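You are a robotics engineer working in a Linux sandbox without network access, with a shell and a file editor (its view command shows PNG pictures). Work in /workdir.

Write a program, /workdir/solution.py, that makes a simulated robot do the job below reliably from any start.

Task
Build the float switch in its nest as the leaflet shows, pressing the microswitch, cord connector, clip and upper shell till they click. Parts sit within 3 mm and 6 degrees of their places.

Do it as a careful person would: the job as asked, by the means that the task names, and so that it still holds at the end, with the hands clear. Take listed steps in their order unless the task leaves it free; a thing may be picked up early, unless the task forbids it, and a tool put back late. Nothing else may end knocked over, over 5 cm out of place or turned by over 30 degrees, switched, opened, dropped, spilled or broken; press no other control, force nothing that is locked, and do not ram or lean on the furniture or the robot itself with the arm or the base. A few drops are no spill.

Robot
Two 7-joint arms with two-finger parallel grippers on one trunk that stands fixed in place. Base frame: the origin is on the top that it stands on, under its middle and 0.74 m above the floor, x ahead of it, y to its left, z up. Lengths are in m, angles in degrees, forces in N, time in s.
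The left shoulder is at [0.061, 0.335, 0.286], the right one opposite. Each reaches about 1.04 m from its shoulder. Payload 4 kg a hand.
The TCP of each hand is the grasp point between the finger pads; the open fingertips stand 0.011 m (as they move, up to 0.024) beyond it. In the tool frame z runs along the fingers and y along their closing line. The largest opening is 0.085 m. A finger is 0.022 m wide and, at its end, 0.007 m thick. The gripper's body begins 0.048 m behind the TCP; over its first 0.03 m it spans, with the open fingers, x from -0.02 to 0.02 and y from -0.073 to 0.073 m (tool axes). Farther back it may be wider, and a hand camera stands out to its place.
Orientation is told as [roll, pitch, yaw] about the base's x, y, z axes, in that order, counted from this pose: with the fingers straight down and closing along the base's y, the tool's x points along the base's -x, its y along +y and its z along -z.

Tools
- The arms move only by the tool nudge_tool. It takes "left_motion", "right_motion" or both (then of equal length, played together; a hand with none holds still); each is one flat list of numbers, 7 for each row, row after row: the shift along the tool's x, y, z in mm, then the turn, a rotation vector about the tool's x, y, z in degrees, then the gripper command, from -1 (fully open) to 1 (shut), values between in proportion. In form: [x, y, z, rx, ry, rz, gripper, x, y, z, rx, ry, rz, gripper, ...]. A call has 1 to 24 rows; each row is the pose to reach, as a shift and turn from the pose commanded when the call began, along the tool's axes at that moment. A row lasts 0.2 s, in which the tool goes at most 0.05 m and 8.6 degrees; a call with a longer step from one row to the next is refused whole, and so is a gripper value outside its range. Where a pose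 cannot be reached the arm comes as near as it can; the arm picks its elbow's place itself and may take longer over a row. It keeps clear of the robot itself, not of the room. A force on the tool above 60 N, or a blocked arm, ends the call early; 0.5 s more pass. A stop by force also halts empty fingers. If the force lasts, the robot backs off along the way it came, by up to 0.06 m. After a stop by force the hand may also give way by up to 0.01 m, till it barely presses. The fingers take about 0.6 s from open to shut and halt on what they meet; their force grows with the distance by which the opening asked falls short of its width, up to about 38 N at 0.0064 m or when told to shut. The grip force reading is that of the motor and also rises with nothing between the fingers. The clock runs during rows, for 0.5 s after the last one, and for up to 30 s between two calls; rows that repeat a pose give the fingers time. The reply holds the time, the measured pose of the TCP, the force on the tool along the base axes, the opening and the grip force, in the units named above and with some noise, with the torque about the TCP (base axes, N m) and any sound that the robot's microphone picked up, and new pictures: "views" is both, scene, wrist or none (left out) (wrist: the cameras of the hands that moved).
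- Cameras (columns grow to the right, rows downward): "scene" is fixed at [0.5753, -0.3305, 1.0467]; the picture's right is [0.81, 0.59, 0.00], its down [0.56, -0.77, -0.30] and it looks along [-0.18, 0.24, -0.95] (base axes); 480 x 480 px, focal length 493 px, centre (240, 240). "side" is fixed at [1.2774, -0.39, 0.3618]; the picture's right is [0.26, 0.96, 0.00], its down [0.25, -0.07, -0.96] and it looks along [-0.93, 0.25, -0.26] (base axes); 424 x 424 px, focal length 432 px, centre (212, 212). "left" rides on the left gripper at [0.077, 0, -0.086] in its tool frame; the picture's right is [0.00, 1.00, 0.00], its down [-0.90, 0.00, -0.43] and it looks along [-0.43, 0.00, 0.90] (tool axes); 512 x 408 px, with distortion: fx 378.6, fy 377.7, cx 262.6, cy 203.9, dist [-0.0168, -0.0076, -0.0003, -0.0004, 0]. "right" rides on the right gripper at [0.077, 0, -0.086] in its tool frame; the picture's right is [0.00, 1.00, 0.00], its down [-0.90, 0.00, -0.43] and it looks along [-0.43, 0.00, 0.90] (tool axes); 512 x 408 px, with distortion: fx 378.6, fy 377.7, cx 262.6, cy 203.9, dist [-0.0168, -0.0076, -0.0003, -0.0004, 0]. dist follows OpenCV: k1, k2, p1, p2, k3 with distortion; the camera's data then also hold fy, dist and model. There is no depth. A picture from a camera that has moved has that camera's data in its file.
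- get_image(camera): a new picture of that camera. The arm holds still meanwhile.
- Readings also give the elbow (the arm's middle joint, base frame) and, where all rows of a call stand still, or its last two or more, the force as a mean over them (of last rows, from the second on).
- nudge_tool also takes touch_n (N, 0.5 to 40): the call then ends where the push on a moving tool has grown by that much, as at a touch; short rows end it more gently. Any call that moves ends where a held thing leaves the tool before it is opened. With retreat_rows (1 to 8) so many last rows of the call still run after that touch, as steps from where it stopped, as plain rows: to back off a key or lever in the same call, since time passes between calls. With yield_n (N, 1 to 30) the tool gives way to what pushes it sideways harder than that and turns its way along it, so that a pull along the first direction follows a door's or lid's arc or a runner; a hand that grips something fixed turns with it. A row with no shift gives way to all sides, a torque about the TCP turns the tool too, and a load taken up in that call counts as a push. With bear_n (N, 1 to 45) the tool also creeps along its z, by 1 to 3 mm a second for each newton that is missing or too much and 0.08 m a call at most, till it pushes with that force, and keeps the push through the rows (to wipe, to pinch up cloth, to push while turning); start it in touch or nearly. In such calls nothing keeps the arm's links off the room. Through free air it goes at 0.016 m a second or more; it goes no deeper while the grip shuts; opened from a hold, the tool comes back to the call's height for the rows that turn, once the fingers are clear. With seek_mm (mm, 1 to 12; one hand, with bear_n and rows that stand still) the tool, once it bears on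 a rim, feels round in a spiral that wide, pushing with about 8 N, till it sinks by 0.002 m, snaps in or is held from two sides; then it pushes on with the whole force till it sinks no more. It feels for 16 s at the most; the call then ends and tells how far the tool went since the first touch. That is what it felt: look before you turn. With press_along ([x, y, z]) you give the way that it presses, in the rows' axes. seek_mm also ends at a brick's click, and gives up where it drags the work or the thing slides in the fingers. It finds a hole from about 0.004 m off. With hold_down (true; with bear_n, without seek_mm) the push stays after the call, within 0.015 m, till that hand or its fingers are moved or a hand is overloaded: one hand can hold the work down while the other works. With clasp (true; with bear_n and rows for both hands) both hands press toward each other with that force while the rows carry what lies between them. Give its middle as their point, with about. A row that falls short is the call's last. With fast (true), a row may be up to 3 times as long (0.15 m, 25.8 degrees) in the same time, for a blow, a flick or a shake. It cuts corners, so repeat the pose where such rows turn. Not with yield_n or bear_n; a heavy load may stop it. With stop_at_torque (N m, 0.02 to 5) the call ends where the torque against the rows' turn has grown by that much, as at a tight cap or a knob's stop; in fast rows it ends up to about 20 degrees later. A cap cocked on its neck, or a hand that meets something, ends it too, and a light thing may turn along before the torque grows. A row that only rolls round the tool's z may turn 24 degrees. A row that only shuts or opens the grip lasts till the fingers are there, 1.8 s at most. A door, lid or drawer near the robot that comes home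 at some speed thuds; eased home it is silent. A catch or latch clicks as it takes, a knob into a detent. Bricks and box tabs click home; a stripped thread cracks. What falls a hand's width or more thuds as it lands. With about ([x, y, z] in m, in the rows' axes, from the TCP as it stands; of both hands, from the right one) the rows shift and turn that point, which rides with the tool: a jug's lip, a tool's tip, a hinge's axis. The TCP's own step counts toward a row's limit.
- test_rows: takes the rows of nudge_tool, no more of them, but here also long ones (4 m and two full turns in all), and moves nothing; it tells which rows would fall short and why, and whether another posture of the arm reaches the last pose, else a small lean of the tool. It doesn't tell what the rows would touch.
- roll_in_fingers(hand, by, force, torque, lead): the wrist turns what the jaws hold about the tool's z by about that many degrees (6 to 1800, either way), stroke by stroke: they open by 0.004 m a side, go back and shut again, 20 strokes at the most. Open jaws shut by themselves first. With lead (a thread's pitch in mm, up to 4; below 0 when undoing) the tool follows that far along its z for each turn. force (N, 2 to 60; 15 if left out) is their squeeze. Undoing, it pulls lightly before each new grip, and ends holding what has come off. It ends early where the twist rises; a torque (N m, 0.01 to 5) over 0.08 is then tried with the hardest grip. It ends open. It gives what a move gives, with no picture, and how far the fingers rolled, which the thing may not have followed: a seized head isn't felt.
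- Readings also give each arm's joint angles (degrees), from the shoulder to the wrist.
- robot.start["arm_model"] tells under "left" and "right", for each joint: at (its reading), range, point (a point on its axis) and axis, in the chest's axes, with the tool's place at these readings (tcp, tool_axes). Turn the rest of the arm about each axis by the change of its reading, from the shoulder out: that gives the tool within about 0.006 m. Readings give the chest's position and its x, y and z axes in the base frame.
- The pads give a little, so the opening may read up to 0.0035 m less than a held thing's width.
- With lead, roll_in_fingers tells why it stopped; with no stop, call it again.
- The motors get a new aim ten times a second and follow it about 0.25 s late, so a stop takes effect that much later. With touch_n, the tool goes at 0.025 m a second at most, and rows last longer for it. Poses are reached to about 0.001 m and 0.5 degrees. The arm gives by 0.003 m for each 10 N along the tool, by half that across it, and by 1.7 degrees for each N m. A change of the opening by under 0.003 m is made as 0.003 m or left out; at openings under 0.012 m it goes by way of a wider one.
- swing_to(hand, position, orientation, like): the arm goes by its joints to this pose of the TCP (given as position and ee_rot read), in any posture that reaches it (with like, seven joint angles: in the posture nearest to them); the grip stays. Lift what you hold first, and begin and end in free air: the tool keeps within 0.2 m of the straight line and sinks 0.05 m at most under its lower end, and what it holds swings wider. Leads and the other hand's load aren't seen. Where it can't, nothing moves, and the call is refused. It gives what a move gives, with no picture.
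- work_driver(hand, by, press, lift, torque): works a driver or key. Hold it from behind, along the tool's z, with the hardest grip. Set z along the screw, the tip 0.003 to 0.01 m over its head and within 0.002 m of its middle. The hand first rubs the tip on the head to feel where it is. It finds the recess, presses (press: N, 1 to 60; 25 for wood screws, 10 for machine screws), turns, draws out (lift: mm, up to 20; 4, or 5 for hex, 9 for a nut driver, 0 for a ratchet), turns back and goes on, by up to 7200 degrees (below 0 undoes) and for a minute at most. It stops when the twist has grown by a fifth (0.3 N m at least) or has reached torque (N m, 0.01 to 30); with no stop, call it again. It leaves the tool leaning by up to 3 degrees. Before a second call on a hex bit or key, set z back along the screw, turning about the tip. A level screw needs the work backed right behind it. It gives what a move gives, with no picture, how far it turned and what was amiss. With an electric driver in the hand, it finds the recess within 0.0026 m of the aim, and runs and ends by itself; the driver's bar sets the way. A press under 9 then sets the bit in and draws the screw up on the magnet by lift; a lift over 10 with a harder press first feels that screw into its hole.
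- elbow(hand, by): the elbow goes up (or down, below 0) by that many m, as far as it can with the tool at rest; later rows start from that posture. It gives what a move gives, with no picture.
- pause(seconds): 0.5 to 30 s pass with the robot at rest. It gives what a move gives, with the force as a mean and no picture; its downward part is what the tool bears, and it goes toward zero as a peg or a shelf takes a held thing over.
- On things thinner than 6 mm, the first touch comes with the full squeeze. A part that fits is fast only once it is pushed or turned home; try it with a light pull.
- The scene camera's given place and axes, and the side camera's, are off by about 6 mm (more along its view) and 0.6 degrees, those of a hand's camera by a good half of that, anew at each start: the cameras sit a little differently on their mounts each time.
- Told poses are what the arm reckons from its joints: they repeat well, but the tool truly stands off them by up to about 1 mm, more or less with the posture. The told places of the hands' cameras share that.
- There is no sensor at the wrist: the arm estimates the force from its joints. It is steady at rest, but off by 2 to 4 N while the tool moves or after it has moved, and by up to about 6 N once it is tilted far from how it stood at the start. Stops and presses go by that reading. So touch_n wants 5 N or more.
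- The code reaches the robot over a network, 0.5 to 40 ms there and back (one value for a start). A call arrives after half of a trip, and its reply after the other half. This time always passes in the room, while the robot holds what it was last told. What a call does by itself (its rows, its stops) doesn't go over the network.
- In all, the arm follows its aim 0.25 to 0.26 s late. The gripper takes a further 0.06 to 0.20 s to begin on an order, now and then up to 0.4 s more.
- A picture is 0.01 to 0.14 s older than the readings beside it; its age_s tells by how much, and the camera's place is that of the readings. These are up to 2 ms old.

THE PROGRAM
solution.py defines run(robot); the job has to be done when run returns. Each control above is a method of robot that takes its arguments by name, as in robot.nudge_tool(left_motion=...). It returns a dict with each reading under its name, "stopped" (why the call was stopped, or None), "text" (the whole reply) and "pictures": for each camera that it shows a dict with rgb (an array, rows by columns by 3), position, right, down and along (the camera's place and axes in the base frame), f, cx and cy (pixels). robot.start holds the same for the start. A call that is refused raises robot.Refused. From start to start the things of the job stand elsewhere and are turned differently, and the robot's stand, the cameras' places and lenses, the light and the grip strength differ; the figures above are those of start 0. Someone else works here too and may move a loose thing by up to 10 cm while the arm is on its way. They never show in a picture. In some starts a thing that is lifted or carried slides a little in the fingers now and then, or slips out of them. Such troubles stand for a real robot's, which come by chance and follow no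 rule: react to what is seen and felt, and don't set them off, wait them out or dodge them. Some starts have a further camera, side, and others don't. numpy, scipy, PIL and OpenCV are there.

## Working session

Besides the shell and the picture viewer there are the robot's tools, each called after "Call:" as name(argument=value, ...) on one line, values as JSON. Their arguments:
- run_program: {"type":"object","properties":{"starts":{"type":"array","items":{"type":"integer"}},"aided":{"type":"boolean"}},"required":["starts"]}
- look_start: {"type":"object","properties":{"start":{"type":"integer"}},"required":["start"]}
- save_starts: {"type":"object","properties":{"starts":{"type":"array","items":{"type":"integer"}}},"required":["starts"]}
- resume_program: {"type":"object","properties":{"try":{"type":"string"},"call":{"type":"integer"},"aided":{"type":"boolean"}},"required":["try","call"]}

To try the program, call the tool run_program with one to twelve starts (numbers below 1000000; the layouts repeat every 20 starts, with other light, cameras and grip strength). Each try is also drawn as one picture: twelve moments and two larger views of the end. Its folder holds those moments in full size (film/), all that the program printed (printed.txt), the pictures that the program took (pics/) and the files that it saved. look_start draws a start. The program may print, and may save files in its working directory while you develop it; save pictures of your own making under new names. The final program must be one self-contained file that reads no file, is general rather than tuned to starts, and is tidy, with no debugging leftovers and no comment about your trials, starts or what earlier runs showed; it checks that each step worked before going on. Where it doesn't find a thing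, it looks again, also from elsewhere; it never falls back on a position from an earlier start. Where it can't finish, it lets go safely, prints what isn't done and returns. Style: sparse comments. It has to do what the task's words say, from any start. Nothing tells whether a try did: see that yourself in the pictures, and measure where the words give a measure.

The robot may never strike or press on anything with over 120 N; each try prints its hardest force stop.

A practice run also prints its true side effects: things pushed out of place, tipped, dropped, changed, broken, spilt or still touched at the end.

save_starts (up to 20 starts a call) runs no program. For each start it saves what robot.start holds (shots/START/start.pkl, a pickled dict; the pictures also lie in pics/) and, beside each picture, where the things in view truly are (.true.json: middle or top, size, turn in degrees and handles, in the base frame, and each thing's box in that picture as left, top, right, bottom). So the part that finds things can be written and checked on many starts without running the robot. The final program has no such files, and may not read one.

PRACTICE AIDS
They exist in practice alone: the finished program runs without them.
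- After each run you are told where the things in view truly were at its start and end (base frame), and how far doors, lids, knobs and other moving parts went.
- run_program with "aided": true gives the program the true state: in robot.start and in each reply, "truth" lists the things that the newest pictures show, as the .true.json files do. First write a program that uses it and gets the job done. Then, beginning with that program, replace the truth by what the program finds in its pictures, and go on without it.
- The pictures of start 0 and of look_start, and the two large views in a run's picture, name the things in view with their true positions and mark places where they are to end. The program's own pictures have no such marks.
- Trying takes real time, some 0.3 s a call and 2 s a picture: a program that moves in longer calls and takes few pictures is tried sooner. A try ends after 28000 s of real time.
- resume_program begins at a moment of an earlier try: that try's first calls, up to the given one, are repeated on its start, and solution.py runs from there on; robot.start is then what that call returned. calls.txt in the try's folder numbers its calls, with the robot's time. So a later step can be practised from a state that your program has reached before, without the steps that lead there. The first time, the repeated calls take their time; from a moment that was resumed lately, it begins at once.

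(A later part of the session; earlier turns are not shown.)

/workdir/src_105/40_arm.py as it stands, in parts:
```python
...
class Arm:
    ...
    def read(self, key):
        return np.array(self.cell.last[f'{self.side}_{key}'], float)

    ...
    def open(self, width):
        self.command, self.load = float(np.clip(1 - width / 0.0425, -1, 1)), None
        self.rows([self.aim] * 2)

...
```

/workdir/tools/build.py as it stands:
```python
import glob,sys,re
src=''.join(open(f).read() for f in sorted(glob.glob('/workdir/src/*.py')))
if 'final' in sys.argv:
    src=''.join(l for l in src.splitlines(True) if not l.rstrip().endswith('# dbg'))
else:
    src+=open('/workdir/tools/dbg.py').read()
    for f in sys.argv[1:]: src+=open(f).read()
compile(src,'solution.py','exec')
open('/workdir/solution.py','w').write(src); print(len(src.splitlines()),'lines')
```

Call:
resume_program(try="106_start171", call=250, aided=true)

```text
start 171: the program ran to its end; ended at 377 s after 4 calls; force stops 0; side effects: none; picture: runs/110_start171/film.png
truly, at the start (base frame, m): lower shell middle [0.148, -0.037, 0.009], turned 17.0 degrees; ball cage middle [0.41, -0.188, 0.008], turned -98.0 degrees; striker middle [0.365, 0.165, 0.01], turned -84.0 degrees; steel ball middle [0.426, 0.037, 0.01], turned -87.0 degrees; microswitch middle [0.488, 0.064, 0.005], turned -58.0 degrees; cord connector middle [0.64, -0.213, 0.008], turned 23.0 degrees; cage clip middle [0.298, -0.176, 0.008], turned 52.0 degrees; upper shell middle [0.638, -0.002, 0.014], turned 47.0 degrees; leaflet middle [0.393, 0.312, 0.133], turned -6.0 degrees
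truly, at the end (base frame, m): lower shell middle [0.402, -0.05, 0.017], turned 1.0 degrees; ball cage middle [0.384, -0.05, 0.02], turned 0.0 degrees; striker middle [0.4, -0.05, 0.025], turned -1.0 degrees; microswitch middle [0.424, -0.05, 0.023], turned 0.0 degrees; cord connector middle [0.46, -0.049, 0.022], turned 1.0 degrees; cage clip middle [0.384, -0.05, 0.033], turned 0.0 degrees; upper shell middle [0.638, -0.002, 0.014], turned 47.0 degrees; leaflet middle [0.393, 0.312, 0.133], turned -6.0 degrees
dx -0.4 pace 0.25 [(' cage', -17.0, 0.02, 0), ('riker', 4.0, 0.025, 0), (' clip', -19.0, 0.045, 0)] [-0.8, 0.2, -1.9]
z 11.2 [(' cage', -17.0, 0.02, 1), ('riker', 4.0, 0.025, 1), (' clip', -19.0, 0.036, 0)] [-1.9, 1.4, 2.2]
z 11.8 [(' cage', -17.0, 0.02, 0), ('riker', 5.0, 0.025, 0), (' clip', -19.0, 0.036, 0)] [-1.9, 1.1, 2.1]
open [(' cage', -18.0, 0.02, 0), ('riker', -2.0, 0.025, 0), (' clip', -18.0, 0.033, 0)] [-1.2, 1.0, -2.1]
```

Call:
resume_program(try="106_start171", call=250, aided=true)

```text
start 171: the program ran to its end; ended at 373 s after 3 calls; force stops 0; side effects: none; picture: runs/111_start171/film.png
truly, at the start (base frame, m): lower shell middle [0.148, -0.037, 0.009], turned 17.0 degrees; ball cage middle [0.41, -0.188, 0.008], turned -98.0 degrees; striker middle [0.365, 0.165, 0.01], turned -84.0 degrees; steel ball middle [0.426, 0.037, 0.01], turned -87.0 degrees; microswitch middle [0.488, 0.064, 0.005], turned -58.0 degrees; cord connector middle [0.64, -0.213, 0.008], turned 23.0 degrees; cage clip middle [0.298, -0.176, 0.008], turned 52.0 degrees; upper shell middle [0.638, -0.002, 0.014], turned 47.0 degrees; leaflet middle [0.393, 0.312, 0.133], turned -6.0 degrees
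truly, at the end (base frame, m): lower shell middle [0.403, -0.05, 0.017], turned 1.0 degrees; ball cage middle [0.386, -0.051, 0.02], turned 0.0 degrees; striker middle [0.407, -0.05, 0.025], turned 2.0 degrees; microswitch middle [0.425, -0.05, 0.023], turned 0.0 degrees; cord connector middle [0.461, -0.05, 0.022], turned 1.0 degrees; cage clip middle [0.386, -0.051, 0.033], turned 0.0 degrees; upper shell middle [0.638, -0.002, 0.014], turned 47.0 degrees; leaflet middle [0.393, 0.312, 0.133], turned -6.0 degrees
dx 2.4 pace 1.0 [(' cage', -17.0, 0.02, 0), ('riker', 4.0, 0.025, 0), (' clip', -16.0, 0.045, 0)] [-1.4, 0.0, -2.4]
z 11.8 [(' cage', -17.0, 0.02, 0), ('riker', 4.0, 0.025, 0), (' clip', -17.0, 0.033, 0)] [-1.9, 0.4, -1.7]
open [(' cage', -17.0, 0.02, 0), ('riker', 4.0, 0.025, 0), (' clip', -17.0, 0.033, 0)] [-2.0, 0.4, -1.9]
```

Call:
resume_program(try="106_start171", call=250, aided=true)

```text
start 171: the program ran to its end; ended at 377 s after 4 calls; force stops 0; side effects: none; picture: runs/112_start171/film.png
truly, at the start (base frame, m): lower shell middle [0.148, -0.037, 0.009], turned 17.0 degrees; ball cage middle [0.41, -0.188, 0.008], turned -98.0 degrees; striker middle [0.365, 0.165, 0.01], turned -84.0 degrees; steel ball middle [0.426, 0.037, 0.01], turned -87.0 degrees; microswitch middle [0.488, 0.064, 0.005], turned -58.0 degrees; cord connector middle [0.64, -0.213, 0.008], turned 23.0 degrees; cage clip middle [0.298, -0.176, 0.008], turned 52.0 degrees; upper shell middle [0.638, -0.002, 0.014], turned 47.0 degrees; leaflet middle [0.393, 0.312, 0.133], turned -6.0 degrees
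truly, at the end (base frame, m): lower shell middle [0.403, -0.05, 0.017], turned 0.0 degrees; ball cage middle [0.386, -0.051, 0.02], turned 0.0 degrees; striker middle [0.407, -0.05, 0.025], turned 0.0 degrees; microswitch middle [0.425, -0.05, 0.023], turned 0.0 degrees; cord connector middle [0.461, -0.05, 0.022], turned 0.0 degrees; cage clip middle [0.386, -0.05, 0.033], turned 0.0 degrees; upper shell middle [0.638, -0.002, 0.014], turned 47.0 degrees; leaflet middle [0.393, 0.312, 0.133], turned -6.0 degrees
dx 2.4 pace 0.25 [(' cage', -17.0, 0.02, 0), ('riker', 4.0, 0.025, 0), (' clip', -16.0, 0.045, 0)] [-1.4, 0.0, -2.4]
z 11.2 [(' cage', -17.0, 0.02, 0), ('riker', 4.0, 0.025, 0), (' clip', -17.0, 0.034, 0)] [-0.7, 0.9, -1.1]
z 11.8 [(' cage', -17.0, 0.02, 0), ('riker', 4.0, 0.025, 0), (' clip', -17.0, 0.033, 0)] [-0.7, 0.5, -1.6]
open [(' cage', -17.0, 0.02, 0), ('riker', 4.0, 0.025, 0), (' clip', -17.0, 0.033, 0)] [-0.2, 0.9, -1.4]
```

```bash
cd /workdir && cat > tools/x_kick2.py <<'E'
import numpy as np, os
from numpy.linalg import inv
from scipy.spatial.transform import Rotation
def F(R=np.eye(3),p=(0,0,0)):
    T=np.eye(4); T[:3,:3]=R; T[:3,3]=p; return T
WAYS={'plain':[(0,1.5,0)],
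      'hook':[(-1.2,8,5),(-1.2,3.3,5),(0.6,3.3,5),(0.6,2.0,0),(0,1.5,0)]}
exec(open('/workdir/view/ways.txt').read())
def run(robot):
    todo=open('/workdir/view/todo.txt').read().splitlines()
    open('/workdir/view/todo.txt','w').write('\n'.join(todo[1:]))
    mode,dx,dy,yaw,side=todo[0].split(); dx,dy,yaw=float(dx),float(dy),float(yaw)
    r=robot.start
    tool=F(Rotation.from_euler('xyz',r[side+'_ee_rot'],degrees=True).as_matrix()@np.diag([-1,1,-1]))
    clip=F(Rotation.from_euler('z',yaw,degrees=True).as_matrix(),(0,0,-28.5)); held=inv(tool)@clip
    goal=clip@F(p=(dx,dy,-13.3)); u=clip[:3,0]
    def show(o,tag):
        t={t['name']:t for t in o.get('truth') or []}
        c=np.array(t['lower shell']['centre'])
        print(tag,*['%s %.1f'%(n[-5:],(np.array(t[n]['centre'])-c)@u*1000) for n in ('ball cage','striker','steel ball','cage clip') if n in t],t['cage clip']['centre'][2],o[side+'_contact_force'],o['stopped'] or '',sep=' | ')
    aim=[tool]
    def play(poses,grip=1,pace=1.0):
        steps=[]
        for a,b in zip(aim+poses,poses):
            D=inv(a)@b; v=Rotation.from_matrix(D[:3,:3]).as_rotvec()
            n=max(1,int(np.ceil(np.linalg.norm(D[:3,3])/pace)),int(np.ceil(np.linalg.norm(v)/0.1)))
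            steps+=[a@F(Rotation.from_rotvec(v*i/n).as_matrix(),D[:3,3]*i/n) for i in range(1,n+1)]
        steps.append(steps[-1])
        for i in range(0,len(steps),24):
            Ds=[inv(aim[0])@T for T in steps[i:i+24]]
            o=robot.nudge_tool(**{side+'_motion':[float(x) for D in Ds for x in (*D[:3,3],*Rotation.from_matrix(D[:3,:3]).as_rotvec(degrees=True),grip)]},touch_n=7,views='wrist')
            aim[0]=steps[i:i+24][-1]
            if o['stopped']: break
        return o
    at=lambda x,z,a: goal@F(Rotation.from_euler('y',-a,degrees=True).as_matrix(),(x,0,z))@inv(held)
    w=WAYS[mode]
    show(play([at(w[0][0],13.3,0)]),todo[0])
    show(play([at(*p) for p in w]),'down')
    robot.nudge_tool(**{side+'_motion':[0,0,0,0,0,0,0.05]*2})
    show(play([F(p=(0,0,35))@aim[0]],0.05,20),'open')
E
cp tools/x_kick2.py solution.py; : > view/ways.txt; printf 'hook 0 0 0 left\nhook -0.5 0 0 left\nhook 1.3 0 0 left\nhook 2.6 0 0 left\nhook 3.1 0 0 left\nplain 2.6 0 0 left\nplain 3.1 0 0 left\n' > view/todo.txt
```

```text
(no output)
```

Call:
resume_program(try="106_start171", call=250, aided=true)

```text
start 171: the program ran to its end; ended at 377 s after 4 calls; force stops 0; side effects: none; picture: runs/113_start171/film.png
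truly, at the start (base frame, m): lower shell middle [0.148, -0.037, 0.009], turned 17.0 degrees; ball cage middle [0.41, -0.188, 0.008], turned -98.0 degrees; striker middle [0.365, 0.165, 0.01], turned -84.0 degrees; steel ball middle [0.426, 0.037, 0.01], turned -87.0 degrees; microswitch middle [0.488, 0.064, 0.005], turned -58.0 degrees; cord connector middle [0.64, -0.213, 0.008], turned 23.0 degrees; cage clip middle [0.298, -0.176, 0.008], turned 52.0 degrees; upper shell middle [0.638, -0.002, 0.014], turned 47.0 degrees; leaflet middle [0.393, 0.312, 0.133], turned -6.0 degrees
truly, at the end (base frame, m): lower shell middle [0.402, -0.05, 0.017], turned 0.0 degrees; ball cage middle [0.384, -0.051, 0.02], turned 0.0 degrees; striker middle [0.4, -0.05, 0.025], turned -1.0 degrees; microswitch middle [0.424, -0.05, 0.023], turned 0.0 degrees; cord connector middle [0.46, -0.05, 0.022], turned 0.0 degrees; cage clip middle [0.384, -0.051, 0.033], turned 0.0 degrees; upper shell middle [0.638, -0.002, 0.014], turned 47.0 degrees; leaflet middle [0.393, 0.312, 0.133], turned -6.0 degrees
hook 0 0 0 left |  cage -17.0 | riker 4.0 |  clip -20.0 | 0.046 | [-1.1, 0.1, -2.2] | 
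down |  cage -18.0 | riker -3.0 |  clip -19.0 | 0.034 | [0.5, 1.0, 0.0] | 
open |  cage -18.0 | riker -2.0 |  clip -18.0 | 0.033 | [-0.1, 0.4, -1.6] |
```

Call:
resume_program(try="106_start171", call=250, aided=true)

```text
start 171: the program ran to its end; ended at 376 s after 4 calls; force stops 0; side effects: none; picture: runs/114_start171/film.png
truly, at the start (base frame, m): lower shell middle [0.148, -0.037, 0.009], turned 17.0 degrees; ball cage middle [0.41, -0.188, 0.008], turned -98.0 degrees; striker middle [0.365, 0.165, 0.01], turned -84.0 degrees; steel ball middle [0.426, 0.037, 0.01], turned -87.0 degrees; microswitch middle [0.488, 0.064, 0.005], turned -58.0 degrees; cord connector middle [0.64, -0.213, 0.008], turned 23.0 degrees; cage clip middle [0.298, -0.176, 0.008], turned 52.0 degrees; upper shell middle [0.638, -0.002, 0.014], turned 47.0 degrees; leaflet middle [0.393, 0.312, 0.133], turned -6.0 degrees
truly, at the end (base frame, m): lower shell middle [0.402, -0.05, 0.017], turned 0.0 degrees; ball cage middle [0.384, -0.05, 0.02], turned 0.0 degrees; striker middle [0.402, -0.05, 0.025], turned 0.0 degrees; microswitch middle [0.424, -0.05, 0.023], turned 0.0 degrees; cord connector middle [0.46, -0.05, 0.022], turned 0.0 degrees; cage clip middle [0.384, -0.05, 0.033], turned 0.0 degrees; upper shell middle [0.638, -0.002, 0.014], turned 47.0 degrees; leaflet middle [0.393, 0.312, 0.133], turned -6.0 degrees
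hook -0.5 0 0 left |  cage -17.0 | riker 4.0 |  clip -20.0 | 0.045 | [-0.8, 0.2, -1.9] | 
down |  cage -18.0 | riker -1.0 |  clip -18.0 | 0.034 | [0.8, 1.5, 0.0] | 
open |  cage -18.0 | riker 0.0 |  clip -18.0 | 0.033 | [-0.8, 0.2, -2.5] |
```

Call:
resume_program(try="106_start171", call=250, aided=true)

```text
start 171: the program ran to its end; ended at 376 s after 4 calls; force stops 0; side effects: none; picture: runs/115_start171/film.png
truly, at the start (base frame, m): lower shell middle [0.148, -0.037, 0.009], turned 17.0 degrees; ball cage middle [0.41, -0.188, 0.008], turned -98.0 degrees; striker middle [0.365, 0.165, 0.01], turned -84.0 degrees; steel ball middle [0.426, 0.037, 0.01], turned -87.0 degrees; microswitch middle [0.488, 0.064, 0.005], turned -58.0 degrees; cord connector middle [0.64, -0.213, 0.008], turned 23.0 degrees; cage clip middle [0.298, -0.176, 0.008], turned 52.0 degrees; upper shell middle [0.638, -0.002, 0.014], turned 47.0 degrees; leaflet middle [0.393, 0.312, 0.133], turned -6.0 degrees
truly, at the end (base frame, m): lower shell middle [0.402, -0.05, 0.017], turned 0.0 degrees; ball cage middle [0.385, -0.051, 0.02], turned 0.0 degrees; striker middle [0.403, -0.05, 0.025], turned 0.0 degrees; microswitch middle [0.424, -0.05, 0.023], turned 0.0 degrees; cord connector middle [0.46, -0.05, 0.022], turned 0.0 degrees; cage clip middle [0.384, -0.05, 0.033], turned 0.0 degrees; upper shell middle [0.638, -0.002, 0.014], turned 47.0 degrees; leaflet middle [0.393, 0.312, 0.133], turned -6.0 degrees
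hook 1.3 0 0 left |  cage -17.0 | riker 4.0 |  clip -19.0 | 0.045 | [-0.8, 0.2, -1.9] | 
down |  cage -17.0 | riker 1.0 |  clip -18.0 | 0.033 | [-1.1, 1.2, -0.8] | 
open |  cage -17.0 | riker 1.0 |  clip -18.0 | 0.033 | [0.0, 0.6, -1.3] |
```

Call:
resume_program(try="106_start171", call=250, aided=true)

```text
start 171: the program ran to its end; ended at 376 s after 4 calls; force stops 0; side effects: none; picture: runs/116_start171/film.png
truly, at the start (base frame, m): lower shell middle [0.148, -0.037, 0.009], turned 17.0 degrees; ball cage middle [0.41, -0.188, 0.008], turned -98.0 degrees; striker middle [0.365, 0.165, 0.01], turned -84.0 degrees; steel ball middle [0.426, 0.037, 0.01], turned -87.0 degrees; microswitch middle [0.488, 0.064, 0.005], turned -58.0 degrees; cord connector middle [0.64, -0.213, 0.008], turned 23.0 degrees; cage clip middle [0.298, -0.176, 0.008], turned 52.0 degrees; upper shell middle [0.638, -0.002, 0.014], turned 47.0 degrees; leaflet middle [0.393, 0.312, 0.133], turned -6.0 degrees
truly, at the end (base frame, m): lower shell middle [0.403, -0.05, 0.017], turned 0.0 degrees; ball cage middle [0.386, -0.05, 0.02], turned 0.0 degrees; striker middle [0.404, -0.051, 0.025], turned -2.0 degrees; microswitch middle [0.425, -0.05, 0.023], turned 0.0 degrees; cord connector middle [0.461, -0.05, 0.022], turned 0.0 degrees; cage clip middle [0.386, -0.051, 0.033], turned 0.0 degrees; upper shell middle [0.638, -0.002, 0.014], turned 47.0 degrees; leaflet middle [0.393, 0.312, 0.133], turned -6.0 degrees
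hook 2.6 0 0 left |  cage -17.0 | riker 4.0 |  clip -17.0 | 0.045 | [-1.5, -0.1, -2.0] | 
down |  cage -17.0 | riker 1.0 |  clip -17.0 | 0.033 | [-1.6, 1.5, 0.7] | 
open |  cage -17.0 | riker 1.0 |  clip -17.0 | 0.033 | [-0.8, 0.3, -2.4] |
```

Call:
resume_program(try="106_start171", call=250, aided=true)

```text
start 171: the program ran to its end; ended at 376 s after 4 calls; force stops 0; side effects: none; picture: runs/117_start171/film.png
truly, at the start (base frame, m): lower shell middle [0.148, -0.037, 0.009], turned 17.0 degrees; ball cage middle [0.41, -0.188, 0.008], turned -98.0 degrees; striker middle [0.365, 0.165, 0.01], turned -84.0 degrees; steel ball middle [0.426, 0.037, 0.01], turned -87.0 degrees; microswitch middle [0.488, 0.064, 0.005], turned -58.0 degrees; cord connector middle [0.64, -0.213, 0.008], turned 23.0 degrees; cage clip middle [0.298, -0.176, 0.008], turned 52.0 degrees; upper shell middle [0.638, -0.002, 0.014], turned 47.0 degrees; leaflet middle [0.393, 0.312, 0.133], turned -6.0 degrees
truly, at the end (base frame, m): lower shell middle [0.403, -0.05, 0.017], turned 0.0 degrees; ball cage middle [0.386, -0.05, 0.02], turned 0.0 degrees; striker middle [0.404, -0.05, 0.025], turned 0.0 degrees; microswitch middle [0.425, -0.05, 0.023], turned 0.0 degrees; cord connector middle [0.461, -0.05, 0.022], turned 0.0 degrees; cage clip middle [0.386, -0.05, 0.033], turned 0.0 degrees; upper shell middle [0.638, -0.002, 0.014], turned 47.0 degrees; leaflet middle [0.393, 0.312, 0.133], turned -6.0 degrees
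hook 3.1 0 0 left |  cage -17.0 | riker 4.0 |  clip -17.0 | 0.045 | [-1.3, 0.0, -2.0] | 
down |  cage -17.0 | riker 1.0 |  clip -17.0 | 0.033 | [-2.2, 1.1, 0.1] | 
open |  cage -17.0 | riker 1.0 |  clip -17.0 | 0.033 | [-0.8, 1.0, -1.8] |
```

Call:
resume_program(try="106_start171", call=250, aided=true)

```text
start 171: the program ran to its end; ended at 376 s after 4 calls; force stops 0; side effects: none; picture: runs/118_start171/film.png
truly, at the start (base frame, m): lower shell middle [0.148, -0.037, 0.009], turned 17.0 degrees; ball cage middle [0.41, -0.188, 0.008], turned -98.0 degrees; striker middle [0.365, 0.165, 0.01], turned -84.0 degrees; steel ball middle [0.426, 0.037, 0.01], turned -87.0 degrees; microswitch middle [0.488, 0.064, 0.005], turned -58.0 degrees; cord connector middle [0.64, -0.213, 0.008], turned 23.0 degrees; cage clip middle [0.298, -0.176, 0.008], turned 52.0 degrees; upper shell middle [0.638, -0.002, 0.014], turned 47.0 degrees; leaflet middle [0.393, 0.312, 0.133], turned -6.0 degrees
truly, at the end (base frame, m): lower shell middle [0.403, -0.05, 0.017], turned 0.0 degrees; ball cage middle [0.386, -0.05, 0.02], turned 1.0 degrees; striker middle [0.406, -0.05, 0.025], turned 0.0 degrees; microswitch middle [0.425, -0.05, 0.023], turned 0.0 degrees; cord connector middle [0.461, -0.05, 0.022], turned 1.0 degrees; cage clip middle [0.386, -0.05, 0.033], turned 0.0 degrees; upper shell middle [0.638, -0.002, 0.014], turned 47.0 degrees; leaflet middle [0.393, 0.312, 0.133], turned -6.0 degrees
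plain 2.6 0 0 left |  cage -17.0 | riker 4.0 |  clip -16.0 | 0.045 | [-1.2, 0.2, -1.8] | 
down |  cage -17.0 | riker 3.0 |  clip -17.0 | 0.033 | [-0.6, 1.1, -0.4] | 
open |  cage -17.0 | riker 3.0 |  clip -17.0 | 0.033 | [-1.2, -0.3, -0.8] |
```

Call:
resume_program(try="106_start171", call=250, aided=true)

```text
start 171: the program ran to its end; ended at 376 s after 4 calls; force stops 0; side effects: none; picture: runs/119_start171/film.png
truly, at the start (base frame, m): lower shell middle [0.148, -0.037, 0.009], turned 17.0 degrees; ball cage middle [0.41, -0.188, 0.008], turned -98.0 degrees; striker middle [0.365, 0.165, 0.01], turned -84.0 degrees; steel ball middle [0.426, 0.037, 0.01], turned -87.0 degrees; microswitch middle [0.488, 0.064, 0.005], turned -58.0 degrees; cord connector middle [0.64, -0.213, 0.008], turned 23.0 degrees; cage clip middle [0.298, -0.176, 0.008], turned 52.0 degrees; upper shell middle [0.638, -0.002, 0.014], turned 47.0 degrees; leaflet middle [0.393, 0.312, 0.133], turned -6.0 degrees
truly, at the end (base frame, m): lower shell middle [0.403, -0.05, 0.017], turned 0.0 degrees; ball cage middle [0.386, -0.05, 0.02], turned -1.0 degrees; striker middle [0.408, -0.051, 0.025], turned -1.0 degrees; microswitch middle [0.425, -0.05, 0.023], turned 0.0 degrees; cord connector middle [0.461, -0.05, 0.022], turned 0.0 degrees; cage clip middle [0.385, -0.05, 0.033], turned -2.0 degrees; upper shell middle [0.638, -0.002, 0.014], turned 47.0 degrees; leaflet middle [0.393, 0.312, 0.133], turned -6.0 degrees
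plain 3.1 0 0 left |  cage -17.0 | riker 4.0 |  clip -16.0 | 0.045 | [-1.6, 0.1, -1.7] | 
down |  cage -17.0 | riker 4.0 |  clip -16.0 | 0.035 | [-1.6, 0.7, 3.9] | 
open |  cage -17.0 | riker 5.0 |  clip -18.0 | 0.033 | [-0.9, 0.0, -1.0] |
```

```bash
cd /workdir && diff -r src src_105 && python3 tools/build.py final && rm -rf __pycache__ && cp solution.py view/final_120.py && grep -n -i "dbg\|note(\|truth\|trace\|pickle\|open('\|VERBOSE" solution.py; python3 -m pyflakes solution.py 2>/dev/null; awk 'length>120' solution.py; grep -n "#" solution.py
```

```text
1968 lines
29:# ---------------------------------------------------------------- geometry
83:# ---------------------------------------------------------------- shapes (mm)
226:# ---------------------------------------------------------------- the job's things (mm)
227:# Each stands on z = 0 with +x toward the cord's end of the float.
367:# ---------------------------------------------------------------- the gripper (mm, tool frame)
401:# ---------------------------------------------------------------- pictures
785:# ---------------------------------------------------------------- arms
916:        # While the hand points down, the two can't be told apart in height; the one in the room is small.
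1137:# ---------------------------------------------------------------- the bench and what is on it
1533:# ---------------------------------------------------------------- handling
1535:# The fingers come down a stand's z and close along its y. Lie is how the part is to be set down; None means fitted.
1542:BENT = 32  # an elbow angle that leaves some reach to spare
1618:            # From over its narrow end, a shell hides the nest from the camera.
1866:        # The arm gives outward under load. The slant cancels that and keeps the loose parts from being jerked about.
```

Call:
run_program(starts=[244,245,246,247,248,249,250,251,252,253,254,255])

```text
start 244: the program ran to its end; ended at 364 s after 242 calls; force stops 0; side effects: none; picture: runs/120_start244/film.png
truly, at the start (base frame, m): lower shell middle [0.324, -0.122, 0.009], turned -131.0 degrees; ball cage middle [0.33, 0.086, 0.008], turned 59.0 degrees; striker middle [0.371, -0.033, 0.01], turned -122.0 degrees; steel ball middle [0.641, -0.205, 0.01], turned -66.0 degrees; microswitch middle [0.496, -0.166, 0.005], turned 162.0 degrees; cord connector middle [0.553, -0.14, 0.008], turned 41.0 degrees; cage clip middle [0.668, 0.073, 0.008], turned 80.0 degrees; upper shell middle [0.414, 0.084, 0.014], turned -93.0 degrees; leaflet middle [0.404, 0.276, 0.133], turned -6.0 degrees
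truly, at the end (base frame, m): lower shell middle [0.502, -0.05, 0.017], turned 0.0 degrees; ball cage middle [0.484, -0.05, 0.02], turned 0.0 degrees; striker middle [0.505, -0.05, 0.025], turned 0.0 degrees; steel ball middle [0.481, -0.05, 0.024], turned -27.0 degrees; microswitch middle [0.524, -0.05, 0.023], turned 0.0 degrees; cord connector middle [0.56, -0.051, 0.022], turned 0.0 degrees; cage clip middle [0.484, -0.05, 0.032], turned 0.0 degrees; upper shell middle [0.502, -0.05, 0.032], turned 0.0 degrees
The float switch is built.

start 245: the program ran to its end; ended at 521 s after 311 calls; force stops 0; side effects: none; picture: runs/120_start245/film.png
truly, at the start (base frame, m): lower shell middle [0.007, -0.187, 0.009], turned 12.0 degrees; ball cage middle [0.406, -0.355, 0.008], turned 54.0 degrees; striker middle [0.128, -0.214, 0.01], turned 89.0 degrees; steel ball middle [0.228, -0.368, 0.01], turned -153.0 degrees; microswitch middle [0.268, -0.091, 0.005], turned -126.0 degrees; cord connector middle [0.501, -0.311, 0.008], turned 19.0 degrees; cage clip middle [0.365, -0.154, 0.008], turned 108.0 degrees; upper shell middle [0.296, -0.534, 0.014], turned 110.0 degrees; leaflet middle [0.544, -0.04, 0.133], turned -53.0 degrees
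truly, at the end (base frame, m): lower shell middle [0.284, -0.284, 0.017], turned -45.0 degrees; ball cage middle [0.272, -0.272, 0.02], turned -45.0 degrees; striker middle [0.286, -0.287, 0.025], turned -45.0 degrees; steel ball middle [0.27, -0.269, 0.024], turned 137.0 degrees; microswitch middle [0.3, -0.3, 0.023], turned -45.0 degrees; cord connector middle [0.325, -0.325, 0.022], turned -44.0 degrees; cage clip middle [0.272, -0.272, 0.032], turned 135.0 degrees; upper shell middle [0.284, -0.284, 0.032], turned -45.0 degrees
The float switch is built.

start 246: the program ran to its end; ended at 429 s after 271 calls; force stops 0; side effects: none; picture: runs/120_start246/film.png
truly, at the start (base frame, m): lower shell middle [0.236, 0.009, 0.009], turned -178.0 degrees; ball cage middle [0.338, -0.026, 0.008], turned -172.0 degrees; striker middle [0.258, -0.158, 0.01], turned -166.0 degrees; steel ball middle [0.606, 0.062, 0.01], turned -115.0 degrees; microswitch middle [0.328, 0.138, 0.005], turned 106.0 degrees; cord connector middle [0.605, -0.143, 0.008], turned -151.0 degrees; cage clip middle [0.399, -0.219, 0.008], turned 163.0 degrees; upper shell middle [0.809, -0.122, 0.014], turned -49.0 degrees; leaflet middle [0.594, 0.275, 0.133], turned 19.0 degrees
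truly, at the end (base frame, m): lower shell middle [0.502, -0.05, 0.017], turned 0.0 degrees; ball cage middle [0.484, -0.049, 0.02], turned 0.0 degrees; striker middle [0.505, -0.05, 0.025], turned 1.0 degrees; steel ball middle [0.481, -0.05, 0.024], turned -115.0 degrees; microswitch middle [0.524, -0.05, 0.023], turned 0.0 degrees; cord connector middle [0.56, -0.05, 0.022], turned -1.0 degrees; cage clip middle [0.484, -0.049, 0.032], turned 180.0 degrees; upper shell middle [0.502, -0.05, 0.032], turned 0.0 degrees
The float switch is built.

start 247: the program ran to its end; ended at 319 s after 122 calls; force stops 0; side effects: none; picture: runs/120_start247/film.png
truly, at the start (base frame, m): lower shell middle [0.163, 0.049, 0.009], turned 22.0 degrees; ball cage middle [0.17, -0.044, 0.008], turned 35.0 degrees; striker middle [0.189, -0.11, 0.01], turned 60.0 degrees; steel ball middle [0.422, 0.036, 0.01], turned 55.0 degrees; microswitch middle [0.099, 0.134, 0.005], turned -166.0 degrees; cord connector middle [0.385, -0.237, 0.008], turned -70.0 degrees; cage clip middle [0.121, -0.172, 0.008], turned 24.0 degrees; upper shell middle [0.435, -0.084, 0.014], turned -114.0 degrees; leaflet middle [0.639, -0.073, 0.133], turned -87.0 degrees
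truly, at the end (base frame, m): lower shell middle [0.3, -0.052, 0.017], turned -90.0 degrees; ball cage middle [0.17, -0.044, 0.008], turned 35.0 degrees; striker middle [0.189, -0.11, 0.01], turned 60.0 degrees; steel ball middle [0.422, 0.036, 0.01], turned 55.0 degrees; microswitch middle [0.099, 0.134, 0.005], turned -166.0 degrees; cord connector middle [0.385, -0.237, 0.008], turned -70.0 degrees; cage clip middle [0.121, -0.172, 0.008], turned 24.0 degrees; upper shell middle [0.435, -0.084, 0.014], turned -114.0 degrees
Trouble: the lower shell slipped out of the fingers
Trouble: no hand could grip the microswitch where it lay
Trouble: no hand could grip the microswitch where it lay
Trouble: no hand could grip the microswitch where it lay
Trouble: no hand could grip the microswitch where it lay
Trouble: no hand could grip the microswitch where it lay
Trouble: no hand could grip the microswitch where it lay
Trouble: no hand could grip the microswitch where it lay
Trouble: no hand could grip the microswitch where it lay
Trouble: no hand could grip the microswitch where it lay
Trouble: no hand could grip the microswitch where it lay
Trouble: no hand could grip the microswitch where it lay
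Trouble: no hand could grip the microswitch where it lay
Trouble: no hand could grip the microswitch where it lay
Trouble: no hand could grip the microswitch where it lay
Trouble: no hand could grip the microswitch where it lay
Trouble: no hand could grip the microswitch where it lay
Not done: microswitch, cord connector, ball cage, striker, steel ball, clip, upper shell

start 248: the program ran to its end; ended at 400 s after 257 calls; force stops 0; side effects: none; picture: runs/120_start248/film.png
truly, at the start (base frame, m): lower shell middle [0.147, -0.121, 0.009], turned -99.0 degrees; ball cage middle [0.419, 0.028, 0.008], turned 77.0 degrees; striker middle [0.272, -0.134, 0.01], turned 108.0 degrees; steel ball middle [0.472, -0.055, 0.01], turned -112.0 degrees; microswitch middle [0.081, -0.164, 0.005], turned -112.0 degrees; cord connector middle [0.31, 0.033, 0.008], turned 69.0 degrees; cage clip middle [0.508, 0.067, 0.008], turned 62.0 degrees; upper shell middle [0.406, -0.206, 0.014], turned -16.0 degrees; leaflet middle [0.42, 0.278, 0.133], turned 11.0 degrees
truly, at the end (base frame, m): lower shell middle [0.302, -0.05, 0.017], turned 0.0 degrees; ball cage middle [0.285, -0.05, 0.02], turned 0.0 degrees; striker middle [0.305, -0.05, 0.025], turned 0.0 degrees; steel ball middle [0.282, -0.049, 0.024], turned -72.0 degrees; microswitch middle [0.325, -0.05, 0.023], turned 0.0 degrees; cord connector middle [0.36, -0.05, 0.022], turned -1.0 degrees; cage clip middle [0.285, -0.05, 0.032], turned 0.0 degrees; upper shell middle [0.302, -0.05, 0.032], turned 0.0 degrees
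The float switch is built.

start 249: the program ran to its end; ended at 446 s after 271 calls; force stops 0; side effects: none; picture: runs/120_start249/film.png
truly, at the start (base frame, m): lower shell middle [0.504, -0.241, 0.009], turned 126.0 degrees; ball cage middle [0.555, 0.078, 0.008], turned -6.0 degrees; striker middle [0.375, -0.085, 0.01], turned -69.0 degrees; steel ball middle [0.677, 0.06, 0.01], turned 129.0 degrees; microswitch middle [0.31, -0.132, 0.005], turned 109.0 degrees; cord connector middle [0.44, 0.091, 0.008], turned -137.0 degrees; cage clip middle [0.348, 0.07, 0.008], turned -179.0 degrees; upper shell middle [0.745, -0.131, 0.014], turned -144.0 degrees; leaflet middle [0.419, 0.281, 0.133], turned -3.0 degrees
truly, at the end (base frame, m): lower shell middle [0.502, -0.05, 0.017], turned 0.0 degrees; ball cage middle [0.484, -0.05, 0.02], turned 0.0 degrees; striker middle [0.504, -0.05, 0.025], turned 1.0 degrees; steel ball middle [0.48, -0.05, 0.024], turned 129.0 degrees; microswitch middle [0.524, -0.05, 0.023], turned 0.0 degrees; cord connector middle [0.56, -0.05, 0.022], turned -1.0 degrees; cage clip middle [0.484, -0.05, 0.032], turned -180.0 degrees; upper shell middle [0.502, -0.05, 0.032], turned 0.0 degrees
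The float switch is built.

start 250: the program ran to its end; ended at 399 s after 261 calls; force stops 0; side effects: none; picture: runs/120_start250/film.png
truly, at the start (base frame, m): lower shell middle [0.419, -0.272, 0.009], turned 52.0 degrees; ball cage middle [0.341, -0.119, 0.008], turned -131.0 degrees; striker middle [0.573, -0.243, 0.01], turned -49.0 degrees; steel ball middle [0.362, -0.034, 0.01], turned 143.0 degrees; microswitch middle [0.347, 0.017, 0.005], turned -108.0 degrees; cord connector middle [0.508, 0.103, 0.008], turned -127.0 degrees; cage clip middle [0.571, 0.132, 0.008], turned -149.0 degrees; upper shell middle [0.646, 0.026, 0.014], turned -164.0 degrees; leaflet middle [0.495, 0.282, 0.133], turned 2.0 degrees
truly, at the end (base frame, m): lower shell middle [0.452, -0.05, 0.017], turned 0.0 degrees; ball cage middle [0.434, -0.05, 0.02], turned 0.0 degrees; striker middle [0.454, -0.05, 0.025], turned 0.0 degrees; steel ball middle [0.431, -0.049, 0.024], turned 143.0 degrees; microswitch middle [0.474, -0.05, 0.023], turned 0.0 degrees; cord connector middle [0.51, -0.051, 0.022], turned 0.0 degrees; cage clip middle [0.434, -0.05, 0.032], turned 180.0 degrees; upper shell middle [0.452, -0.05, 0.032], turned -1.0 degrees
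Trouble: the microswitch is not as it was seen
The float switch is built.

start 251: the program ran to its end; ended at 388 s after 252 calls; force stops 0; side effects: none; picture: runs/120_start251/film.png
truly, at the start (base frame, m): lower shell middle [0.148, -0.037, 0.009], turned 17.0 degrees; ball cage middle [0.41, -0.188, 0.008], turned -98.0 degrees; striker middle [0.365, 0.165, 0.01], turned -84.0 degrees; steel ball middle [0.426, 0.037, 0.01], turned -87.0 degrees; microswitch middle [0.488, 0.064, 0.005], turned -58.0 degrees; cord connector middle [0.64, -0.213, 0.008], turned 23.0 degrees; cage clip middle [0.298, -0.176, 0.008], turned 52.0 degrees; upper shell middle [0.638, -0.002, 0.014], turned 47.0 degrees; leaflet middle [0.393, 0.312, 0.133], turned -6.0 degrees
truly, at the end (base frame, m): lower shell middle [0.402, -0.05, 0.017], turned 0.0 degrees; ball cage middle [0.384, -0.05, 0.02], turned 0.0 degrees; striker middle [0.405, -0.05, 0.025], turned 0.0 degrees; steel ball middle [0.381, -0.049, 0.024], turned -87.0 degrees; microswitch middle [0.424, -0.05, 0.023], turned 0.0 degrees; cord connector middle [0.46, -0.05, 0.022], turned 0.0 degrees; cage clip middle [0.384, -0.05, 0.032], turned 0.0 degrees; upper shell middle [0.402, -0.05, 0.032], turned 0.0 degrees
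Trouble: the lower shell is not as it was seen
The float switch is built.

start 252: the program ran to its end; ended at 413 s after 255 calls; force stops 0; side effects: none; picture: runs/120_start252/film.png
truly, at the start (base frame, m): lower shell middle [0.138, -0.203, 0.009], turned -117.0 degrees; ball cage middle [0.449, -0.228, 0.008], turned -19.0 degrees; striker middle [0.379, 0.117, 0.01], turned -3.0 degrees; steel ball middle [0.262, -0.474, 0.01], turned 11.0 degrees; microswitch middle [0.317, 0.034, 0.005], turned 127.0 degrees; cord connector middle [0.345, -0.281, 0.008], turned 117.0 degrees; cage clip middle [0.213, 0.026, 0.008], turned 60.0 degrees; upper shell middle [0.416, -0.097, 0.014], turned 70.0 degrees; leaflet middle [0.653, -0.168, 0.133], turned -72.0 degrees
truly, at the end (base frame, m): lower shell middle [0.3, -0.152, 0.017], turned -90.0 degrees; ball cage middle [0.3, -0.136, 0.02], turned -90.0 degrees; striker middle [0.3, -0.157, 0.025], turned -90.0 degrees; steel ball middle [0.3, -0.132, 0.024], turned 81.0 degrees; microswitch middle [0.3, -0.175, 0.023], turned -90.0 degrees; cord connector middle [0.3, -0.21, 0.022], turned -90.0 degrees; cage clip middle [0.3, -0.136, 0.032], turned 90.0 degrees; upper shell middle [0.3, -0.152, 0.032], turned -90.0 degrees
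The float switch is built.

start 253: the program ran to its end; ended at 376 s after 242 calls; force stops 0; side effects: none; picture: runs/120_start253/film.png
truly, at the start (base frame, m): lower shell middle [0.205, -0.054, 0.009], turned 39.0 degrees; ball cage middle [0.423, -0.169, 0.008], turned 173.0 degrees; striker middle [0.498, 0.039, 0.01], turned 77.0 degrees; steel ball middle [0.535, -0.177, 0.01], turned 5.0 degrees; microswitch middle [0.43, 0.088, 0.005], turned 129.0 degrees; cord connector middle [0.308, -0.059, 0.008], turned 164.0 degrees; cage clip middle [0.623, 0.032, 0.008], turned -50.0 degrees; upper shell middle [0.322, -0.212, 0.014], turned 157.0 degrees; leaflet middle [0.468, 0.313, 0.133], turned 8.0 degrees
truly, at the end (base frame, m): lower shell middle [0.452, -0.05, 0.017], turned 0.0 degrees; ball cage middle [0.435, -0.05, 0.02], turned 0.0 degrees; striker middle [0.455, -0.05, 0.025], turned 1.0 degrees; steel ball middle [0.431, -0.05, 0.024], turned 5.0 degrees; microswitch middle [0.474, -0.05, 0.023], turned 0.0 degrees; cord connector middle [0.51, -0.049, 0.022], turned 4.0 degrees; cage clip middle [0.435, -0.05, 0.032], turned 0.0 degrees; upper shell middle [0.452, -0.05, 0.032], turned 0.0 degrees
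The float switch is built.

start 254: the program ran to its end; ended at 531 s after 318 calls; force stops 0; side effects: none; picture: runs/120_start254/film.png
truly, at the start (base frame, m): lower shell middle [0.333, -0.12, 0.009], turned 136.0 degrees; ball cage middle [0.175, -0.073, 0.008], turned -61.0 degrees; striker middle [0.651, 0.001, 0.01], turned 92.0 degrees; steel ball middle [0.726, -0.235, 0.01], turned -139.0 degrees; microswitch middle [0.539, -0.152, 0.005], turned -144.0 degrees; cord connector middle [0.526, -0.218, 0.008], turned 38.0 degrees; cage clip middle [0.375, 0.062, 0.008], turned 57.0 degrees; upper shell middle [0.754, -0.021, 0.014], turned 97.0 degrees; leaflet middle [0.472, 0.294, 0.133], turned -6.0 degrees
truly, at the end (base frame, m): lower shell middle [0.502, -0.05, 0.017], turned 0.0 degrees; ball cage middle [0.484, -0.051, 0.02], turned 0.0 degrees; striker middle [0.505, -0.05, 0.025], turned 2.0 degrees; steel ball middle [0.481, -0.05, 0.024], turned -60.0 degrees; microswitch middle [0.524, -0.05, 0.023], turned 0.0 degrees; cord connector middle [0.56, -0.05, 0.022], turned 0.0 degrees; cage clip middle [0.484, -0.051, 0.032], turned 0.0 degrees; upper shell middle [0.502, -0.05, 0.032], turned 0.0 degrees
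Trouble: the lower shell slipped out of the fingers
Trouble: the ball cage slipped out of the fingers
Trouble: the steel ball slipped out of the fingers
The float switch is built.

start 255: the program ran to its end; ended at 603 s after 335 calls; force stops 0; side effects: none; picture: runs/120_start255/film.png
truly, at the start (base frame, m): lower shell middle [0.294, -0.111, 0.009], turned 132.0 degrees; ball cage middle [0.295, -0.382, 0.008], turned -80.0 degrees; striker middle [0.412, -0.199, 0.01], turned 49.0 degrees; steel ball middle [0.392, -0.329, 0.01], turned 20.0 degrees; microswitch middle [0.125, -0.1, 0.005], turned -22.0 degrees; cord connector middle [0.424, -0.392, 0.008], turned -27.0 degrees; cage clip middle [0.18, -0.315, 0.008], turned 138.0 degrees; upper shell middle [0.512, -0.293, 0.014], turned 62.0 degrees; leaflet middle [0.497, 0.011, 0.133], turned -39.0 degrees
truly, at the end (base frame, m): lower shell middle [0.214, -0.213, 0.017], turned -45.0 degrees; ball cage middle [0.201, -0.201, 0.02], turned -45.0 degrees; striker middle [0.216, -0.215, 0.025], turned -44.0 degrees; steel ball middle [0.199, -0.198, 0.024], turned 130.0 degrees; microswitch middle [0.229, -0.229, 0.023], turned -45.0 degrees; cord connector middle [0.255, -0.254, 0.022], turned -45.0 degrees; cage clip middle [0.201, -0.201, 0.032], turned 135.0 degrees; upper shell middle [0.213, -0.213, 0.032], turned -45.0 degrees
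The float switch is built.
```

View /workdir/runs/120_start247/film.png

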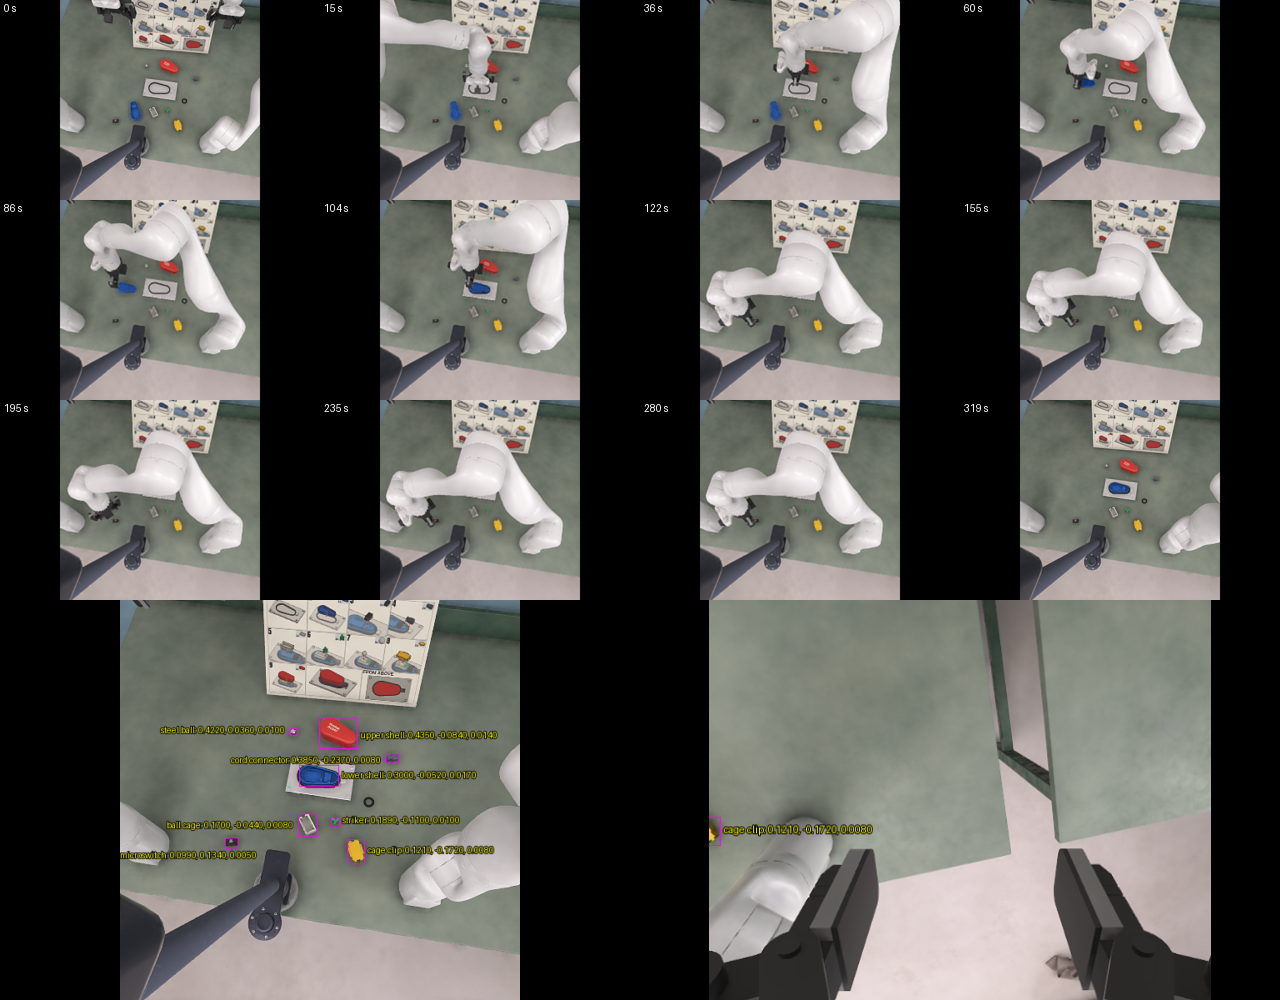

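```bash
cd /workdir && sed -n 40,122p runs/120_start247/calls.txt | awk '{printf "%s %s %s; ", $1,$2,$4}'; echo; ls runs/120_start247/pics | tr '\n' ' ' | cut -c1-1500; for r in runs/*_start{7,27,47,67,87,107,127,147,167,187,207,227}; do [ -f $r/notes.txt ] && echo $r $(grep -A6 "===== microswitch" $r/notes.txt | grep "^grasp" | head -2); done 2>/dev/null | tail -14; python3 tools/build.py
```

```text
40 66.9 nudge_tool; 41 68.5 nudge_tool; 42 70.0 nudge_tool; 43 71.4 swing_to; 44 71.4 get_image; 45 77.5 swing_to; 46 77.6 get_image; 47 85.8 swing_to; 48 86.7 nudge_tool; 49 86.8 get_image; 50 90.6 nudge_tool; 51 90.6 get_image; 52 92.9 nudge_tool; 53 94.7 nudge_tool; 54 94.8 get_image; 55 96.4 nudge_tool; 56 96.4 get_image; 57 98.9 swing_to; 58 99.0 get_image; 59 100.5 nudge_tool; 60 101.7 nudge_tool; 61 102.6 swing_to; 62 104.1 nudge_tool; 63 104.2 get_image; 64 109.5 swing_to; 65 109.5 get_image; 66 112.4 swing_to; 67 112.4 get_image; 68 114.5 nudge_tool; 69 115.5 swing_to; 70 115.5 get_image; 71 122.0 swing_to; 72 122.0 get_image; 73 129.1 swing_to; 74 129.1 get_image; 75 135.2 swing_to; 76 135.2 get_image; 77 141.6 get_image; 78 148.0 swing_to; 79 148.0 get_image; 80 155.2 swing_to; 81 155.2 get_image; 82 161.3 swing_to; 83 161.3 get_image; 84 167.7 get_image; 85 174.2 swing_to; 86 174.2 get_image; 87 181.4 swing_to; 88 181.5 get_image; 89 187.6 swing_to; 90 187.7 get_image; 91 194.5 get_image; 92 201.0 swing_to; 93 201.1 get_image; 94 208.5 swing_to; 95 208.5 get_image; 96 214.6 swing_to; 97 214.6 get_image; 98 221.2 get_image; 99 227.7 swing_to; 100 227.7 get_image; 101 235.2 swing_to; 102 235.2 get_image; 103 241.2 swing_to; 104 241.3 get_image; 105 247.6 get_image; 106 254.0 swing_to; 107 254.1 get_image; 108 261.0 swing_to; 109 261.1 get_image; 110 267.1 swing_to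; 111 267.1 get_image; 112 273.8 get_image; 113 280.3 swing_to; 114 280.4 get_image; 115 287.2 swing_to; 116 287.2 get_image; 117 293.2 swing_to; 118 293.3 get_image; 119 299.6 get_image; 120 306.0 swing_to; 121 306.1 get_image; 122 319.3 swing_to; 
000_left.json 000_left.png 000_right.json 000_right.png 000_scene.json 000_scene.png 000_side.json 000_side.png 006_scene.json 006_scene.png 010_left.json 010_left.png 012_left.json 012_left.png 014_left.json 014_left.png 016_left.json 016_left.png 017_left.json 017_left.png 023_right.json 023_right.png 025_right.json 025_right.png 027_right.json 027_right.png 030_right.json 030_right.png 031_right.json 031_right.png 033_right.json 033_right.png 037_right.json 037_right.png 039_right.json 039_right.png 043_right.json 043_right.png 053_right.json 053_right.png 056_right.json 056_right.png 060_right.json 060_right.png 062_right.json 062_right.png 066_right.json 066_right.png 068_right.json 068_right.png 071_right.json 071_right.png 076_right.json 076_right.png 079_right.json 079_right.png 082_right.json 082_right.png 085_right.json 085_right.png 088_right.json 088_right.png 091_right.json 091_right.png 093_right.json 093_right.png 094_right.json 094_right.png 097_right.json 097_right.png 100_right.json 100_right.png 102_right.json 102_right.png 103_right.json 103_right.png 106_right.json 106_right.png 109_right.json 109_right.png 111_right.json 111_right.png 112_right.json 112_right.png 115_right.json 115_right.png 118_right.json 118_right.png 120_right.json 120_right.png 121_right.json 121_right.png 124_right.json 124_right.png 127_right.json 127_right.png 129_right.json 129_right.png 130_right.json 130_right.png 133_right.json 133_right.png 136_right.json 136_right.png 138_ri
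runs/020_start7 grasp (0, 0) True [('right', 0.86), ('right', 2.41)]
runs/028_start27 grasp (0, 0) True right width 0.028 lie None grasp (0, 0) True right width 0.028 lie None
runs/030_start47 grasp (0, 0) True right width 0.028 lie None
runs/037_start67 grasp (0, 0) True right width 0.028 lie None
runs/038_start67 grasp (0, 0) True right width 0.028 lie None
runs/039_start87 grasp (0, 0) True right width 0.028 lie None
runs/041_start107 grasp (0, 0) True right width 0.028 lie None
runs/046_start127 grasp (0, 0) True right width 0.028 lie None
runs/056_start147 grasp (0, 0) True right width 0.028 lie None
runs/064_start167 grasp (0, 0) True right width 0.028 lie None grasp (-16, 0) False right width 0.028 lie 0.0
runs/087_start187 grasp (0, 0) True right width 0.028 lie None
runs/095_start187
runs/098_start207 grasp (0, 0) True right width 0.028 lie None
runs/100_start227 grasp (0, 0) True right width 0.028 lie None
2069 lines
```

Call:
run_program(starts=[247], aided=true)

```text
start 247: the program ran to its end; ended at 453 s after 296 calls; force stops 0; side effects: none; picture: runs/121_start247/film.png
truly, at the start (base frame, m): lower shell middle [0.163, 0.049, 0.009], turned 22.0 degrees; ball cage middle [0.17, -0.044, 0.008], turned 35.0 degrees; striker middle [0.189, -0.11, 0.01], turned 60.0 degrees; steel ball middle [0.422, 0.036, 0.01], turned 55.0 degrees; microswitch middle [0.099, 0.134, 0.005], turned -166.0 degrees; cord connector middle [0.385, -0.237, 0.008], turned -70.0 degrees; cage clip middle [0.121, -0.172, 0.008], turned 24.0 degrees; upper shell middle [0.435, -0.084, 0.014], turned -114.0 degrees; leaflet middle [0.639, -0.073, 0.133], turned -87.0 degrees
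truly, at the end (base frame, m): lower shell middle [0.3, -0.052, 0.017], turned -90.0 degrees; ball cage middle [0.301, -0.035, 0.02], turned -90.0 degrees; striker middle [0.301, -0.056, 0.025], turned -91.0 degrees; steel ball middle [0.301, -0.032, 0.024], turned 44.0 degrees; microswitch middle [0.3, -0.075, 0.023], turned -90.0 degrees; cord connector middle [0.3, -0.11, 0.022], turned -90.0 degrees; cage clip middle [0.301, -0.035, 0.032], turned 90.0 degrees; upper shell middle [0.3, -0.052, 0.032], turned -90.0 degrees
The float switch is built.
END sim time 453.4 calls 296 real 442
```

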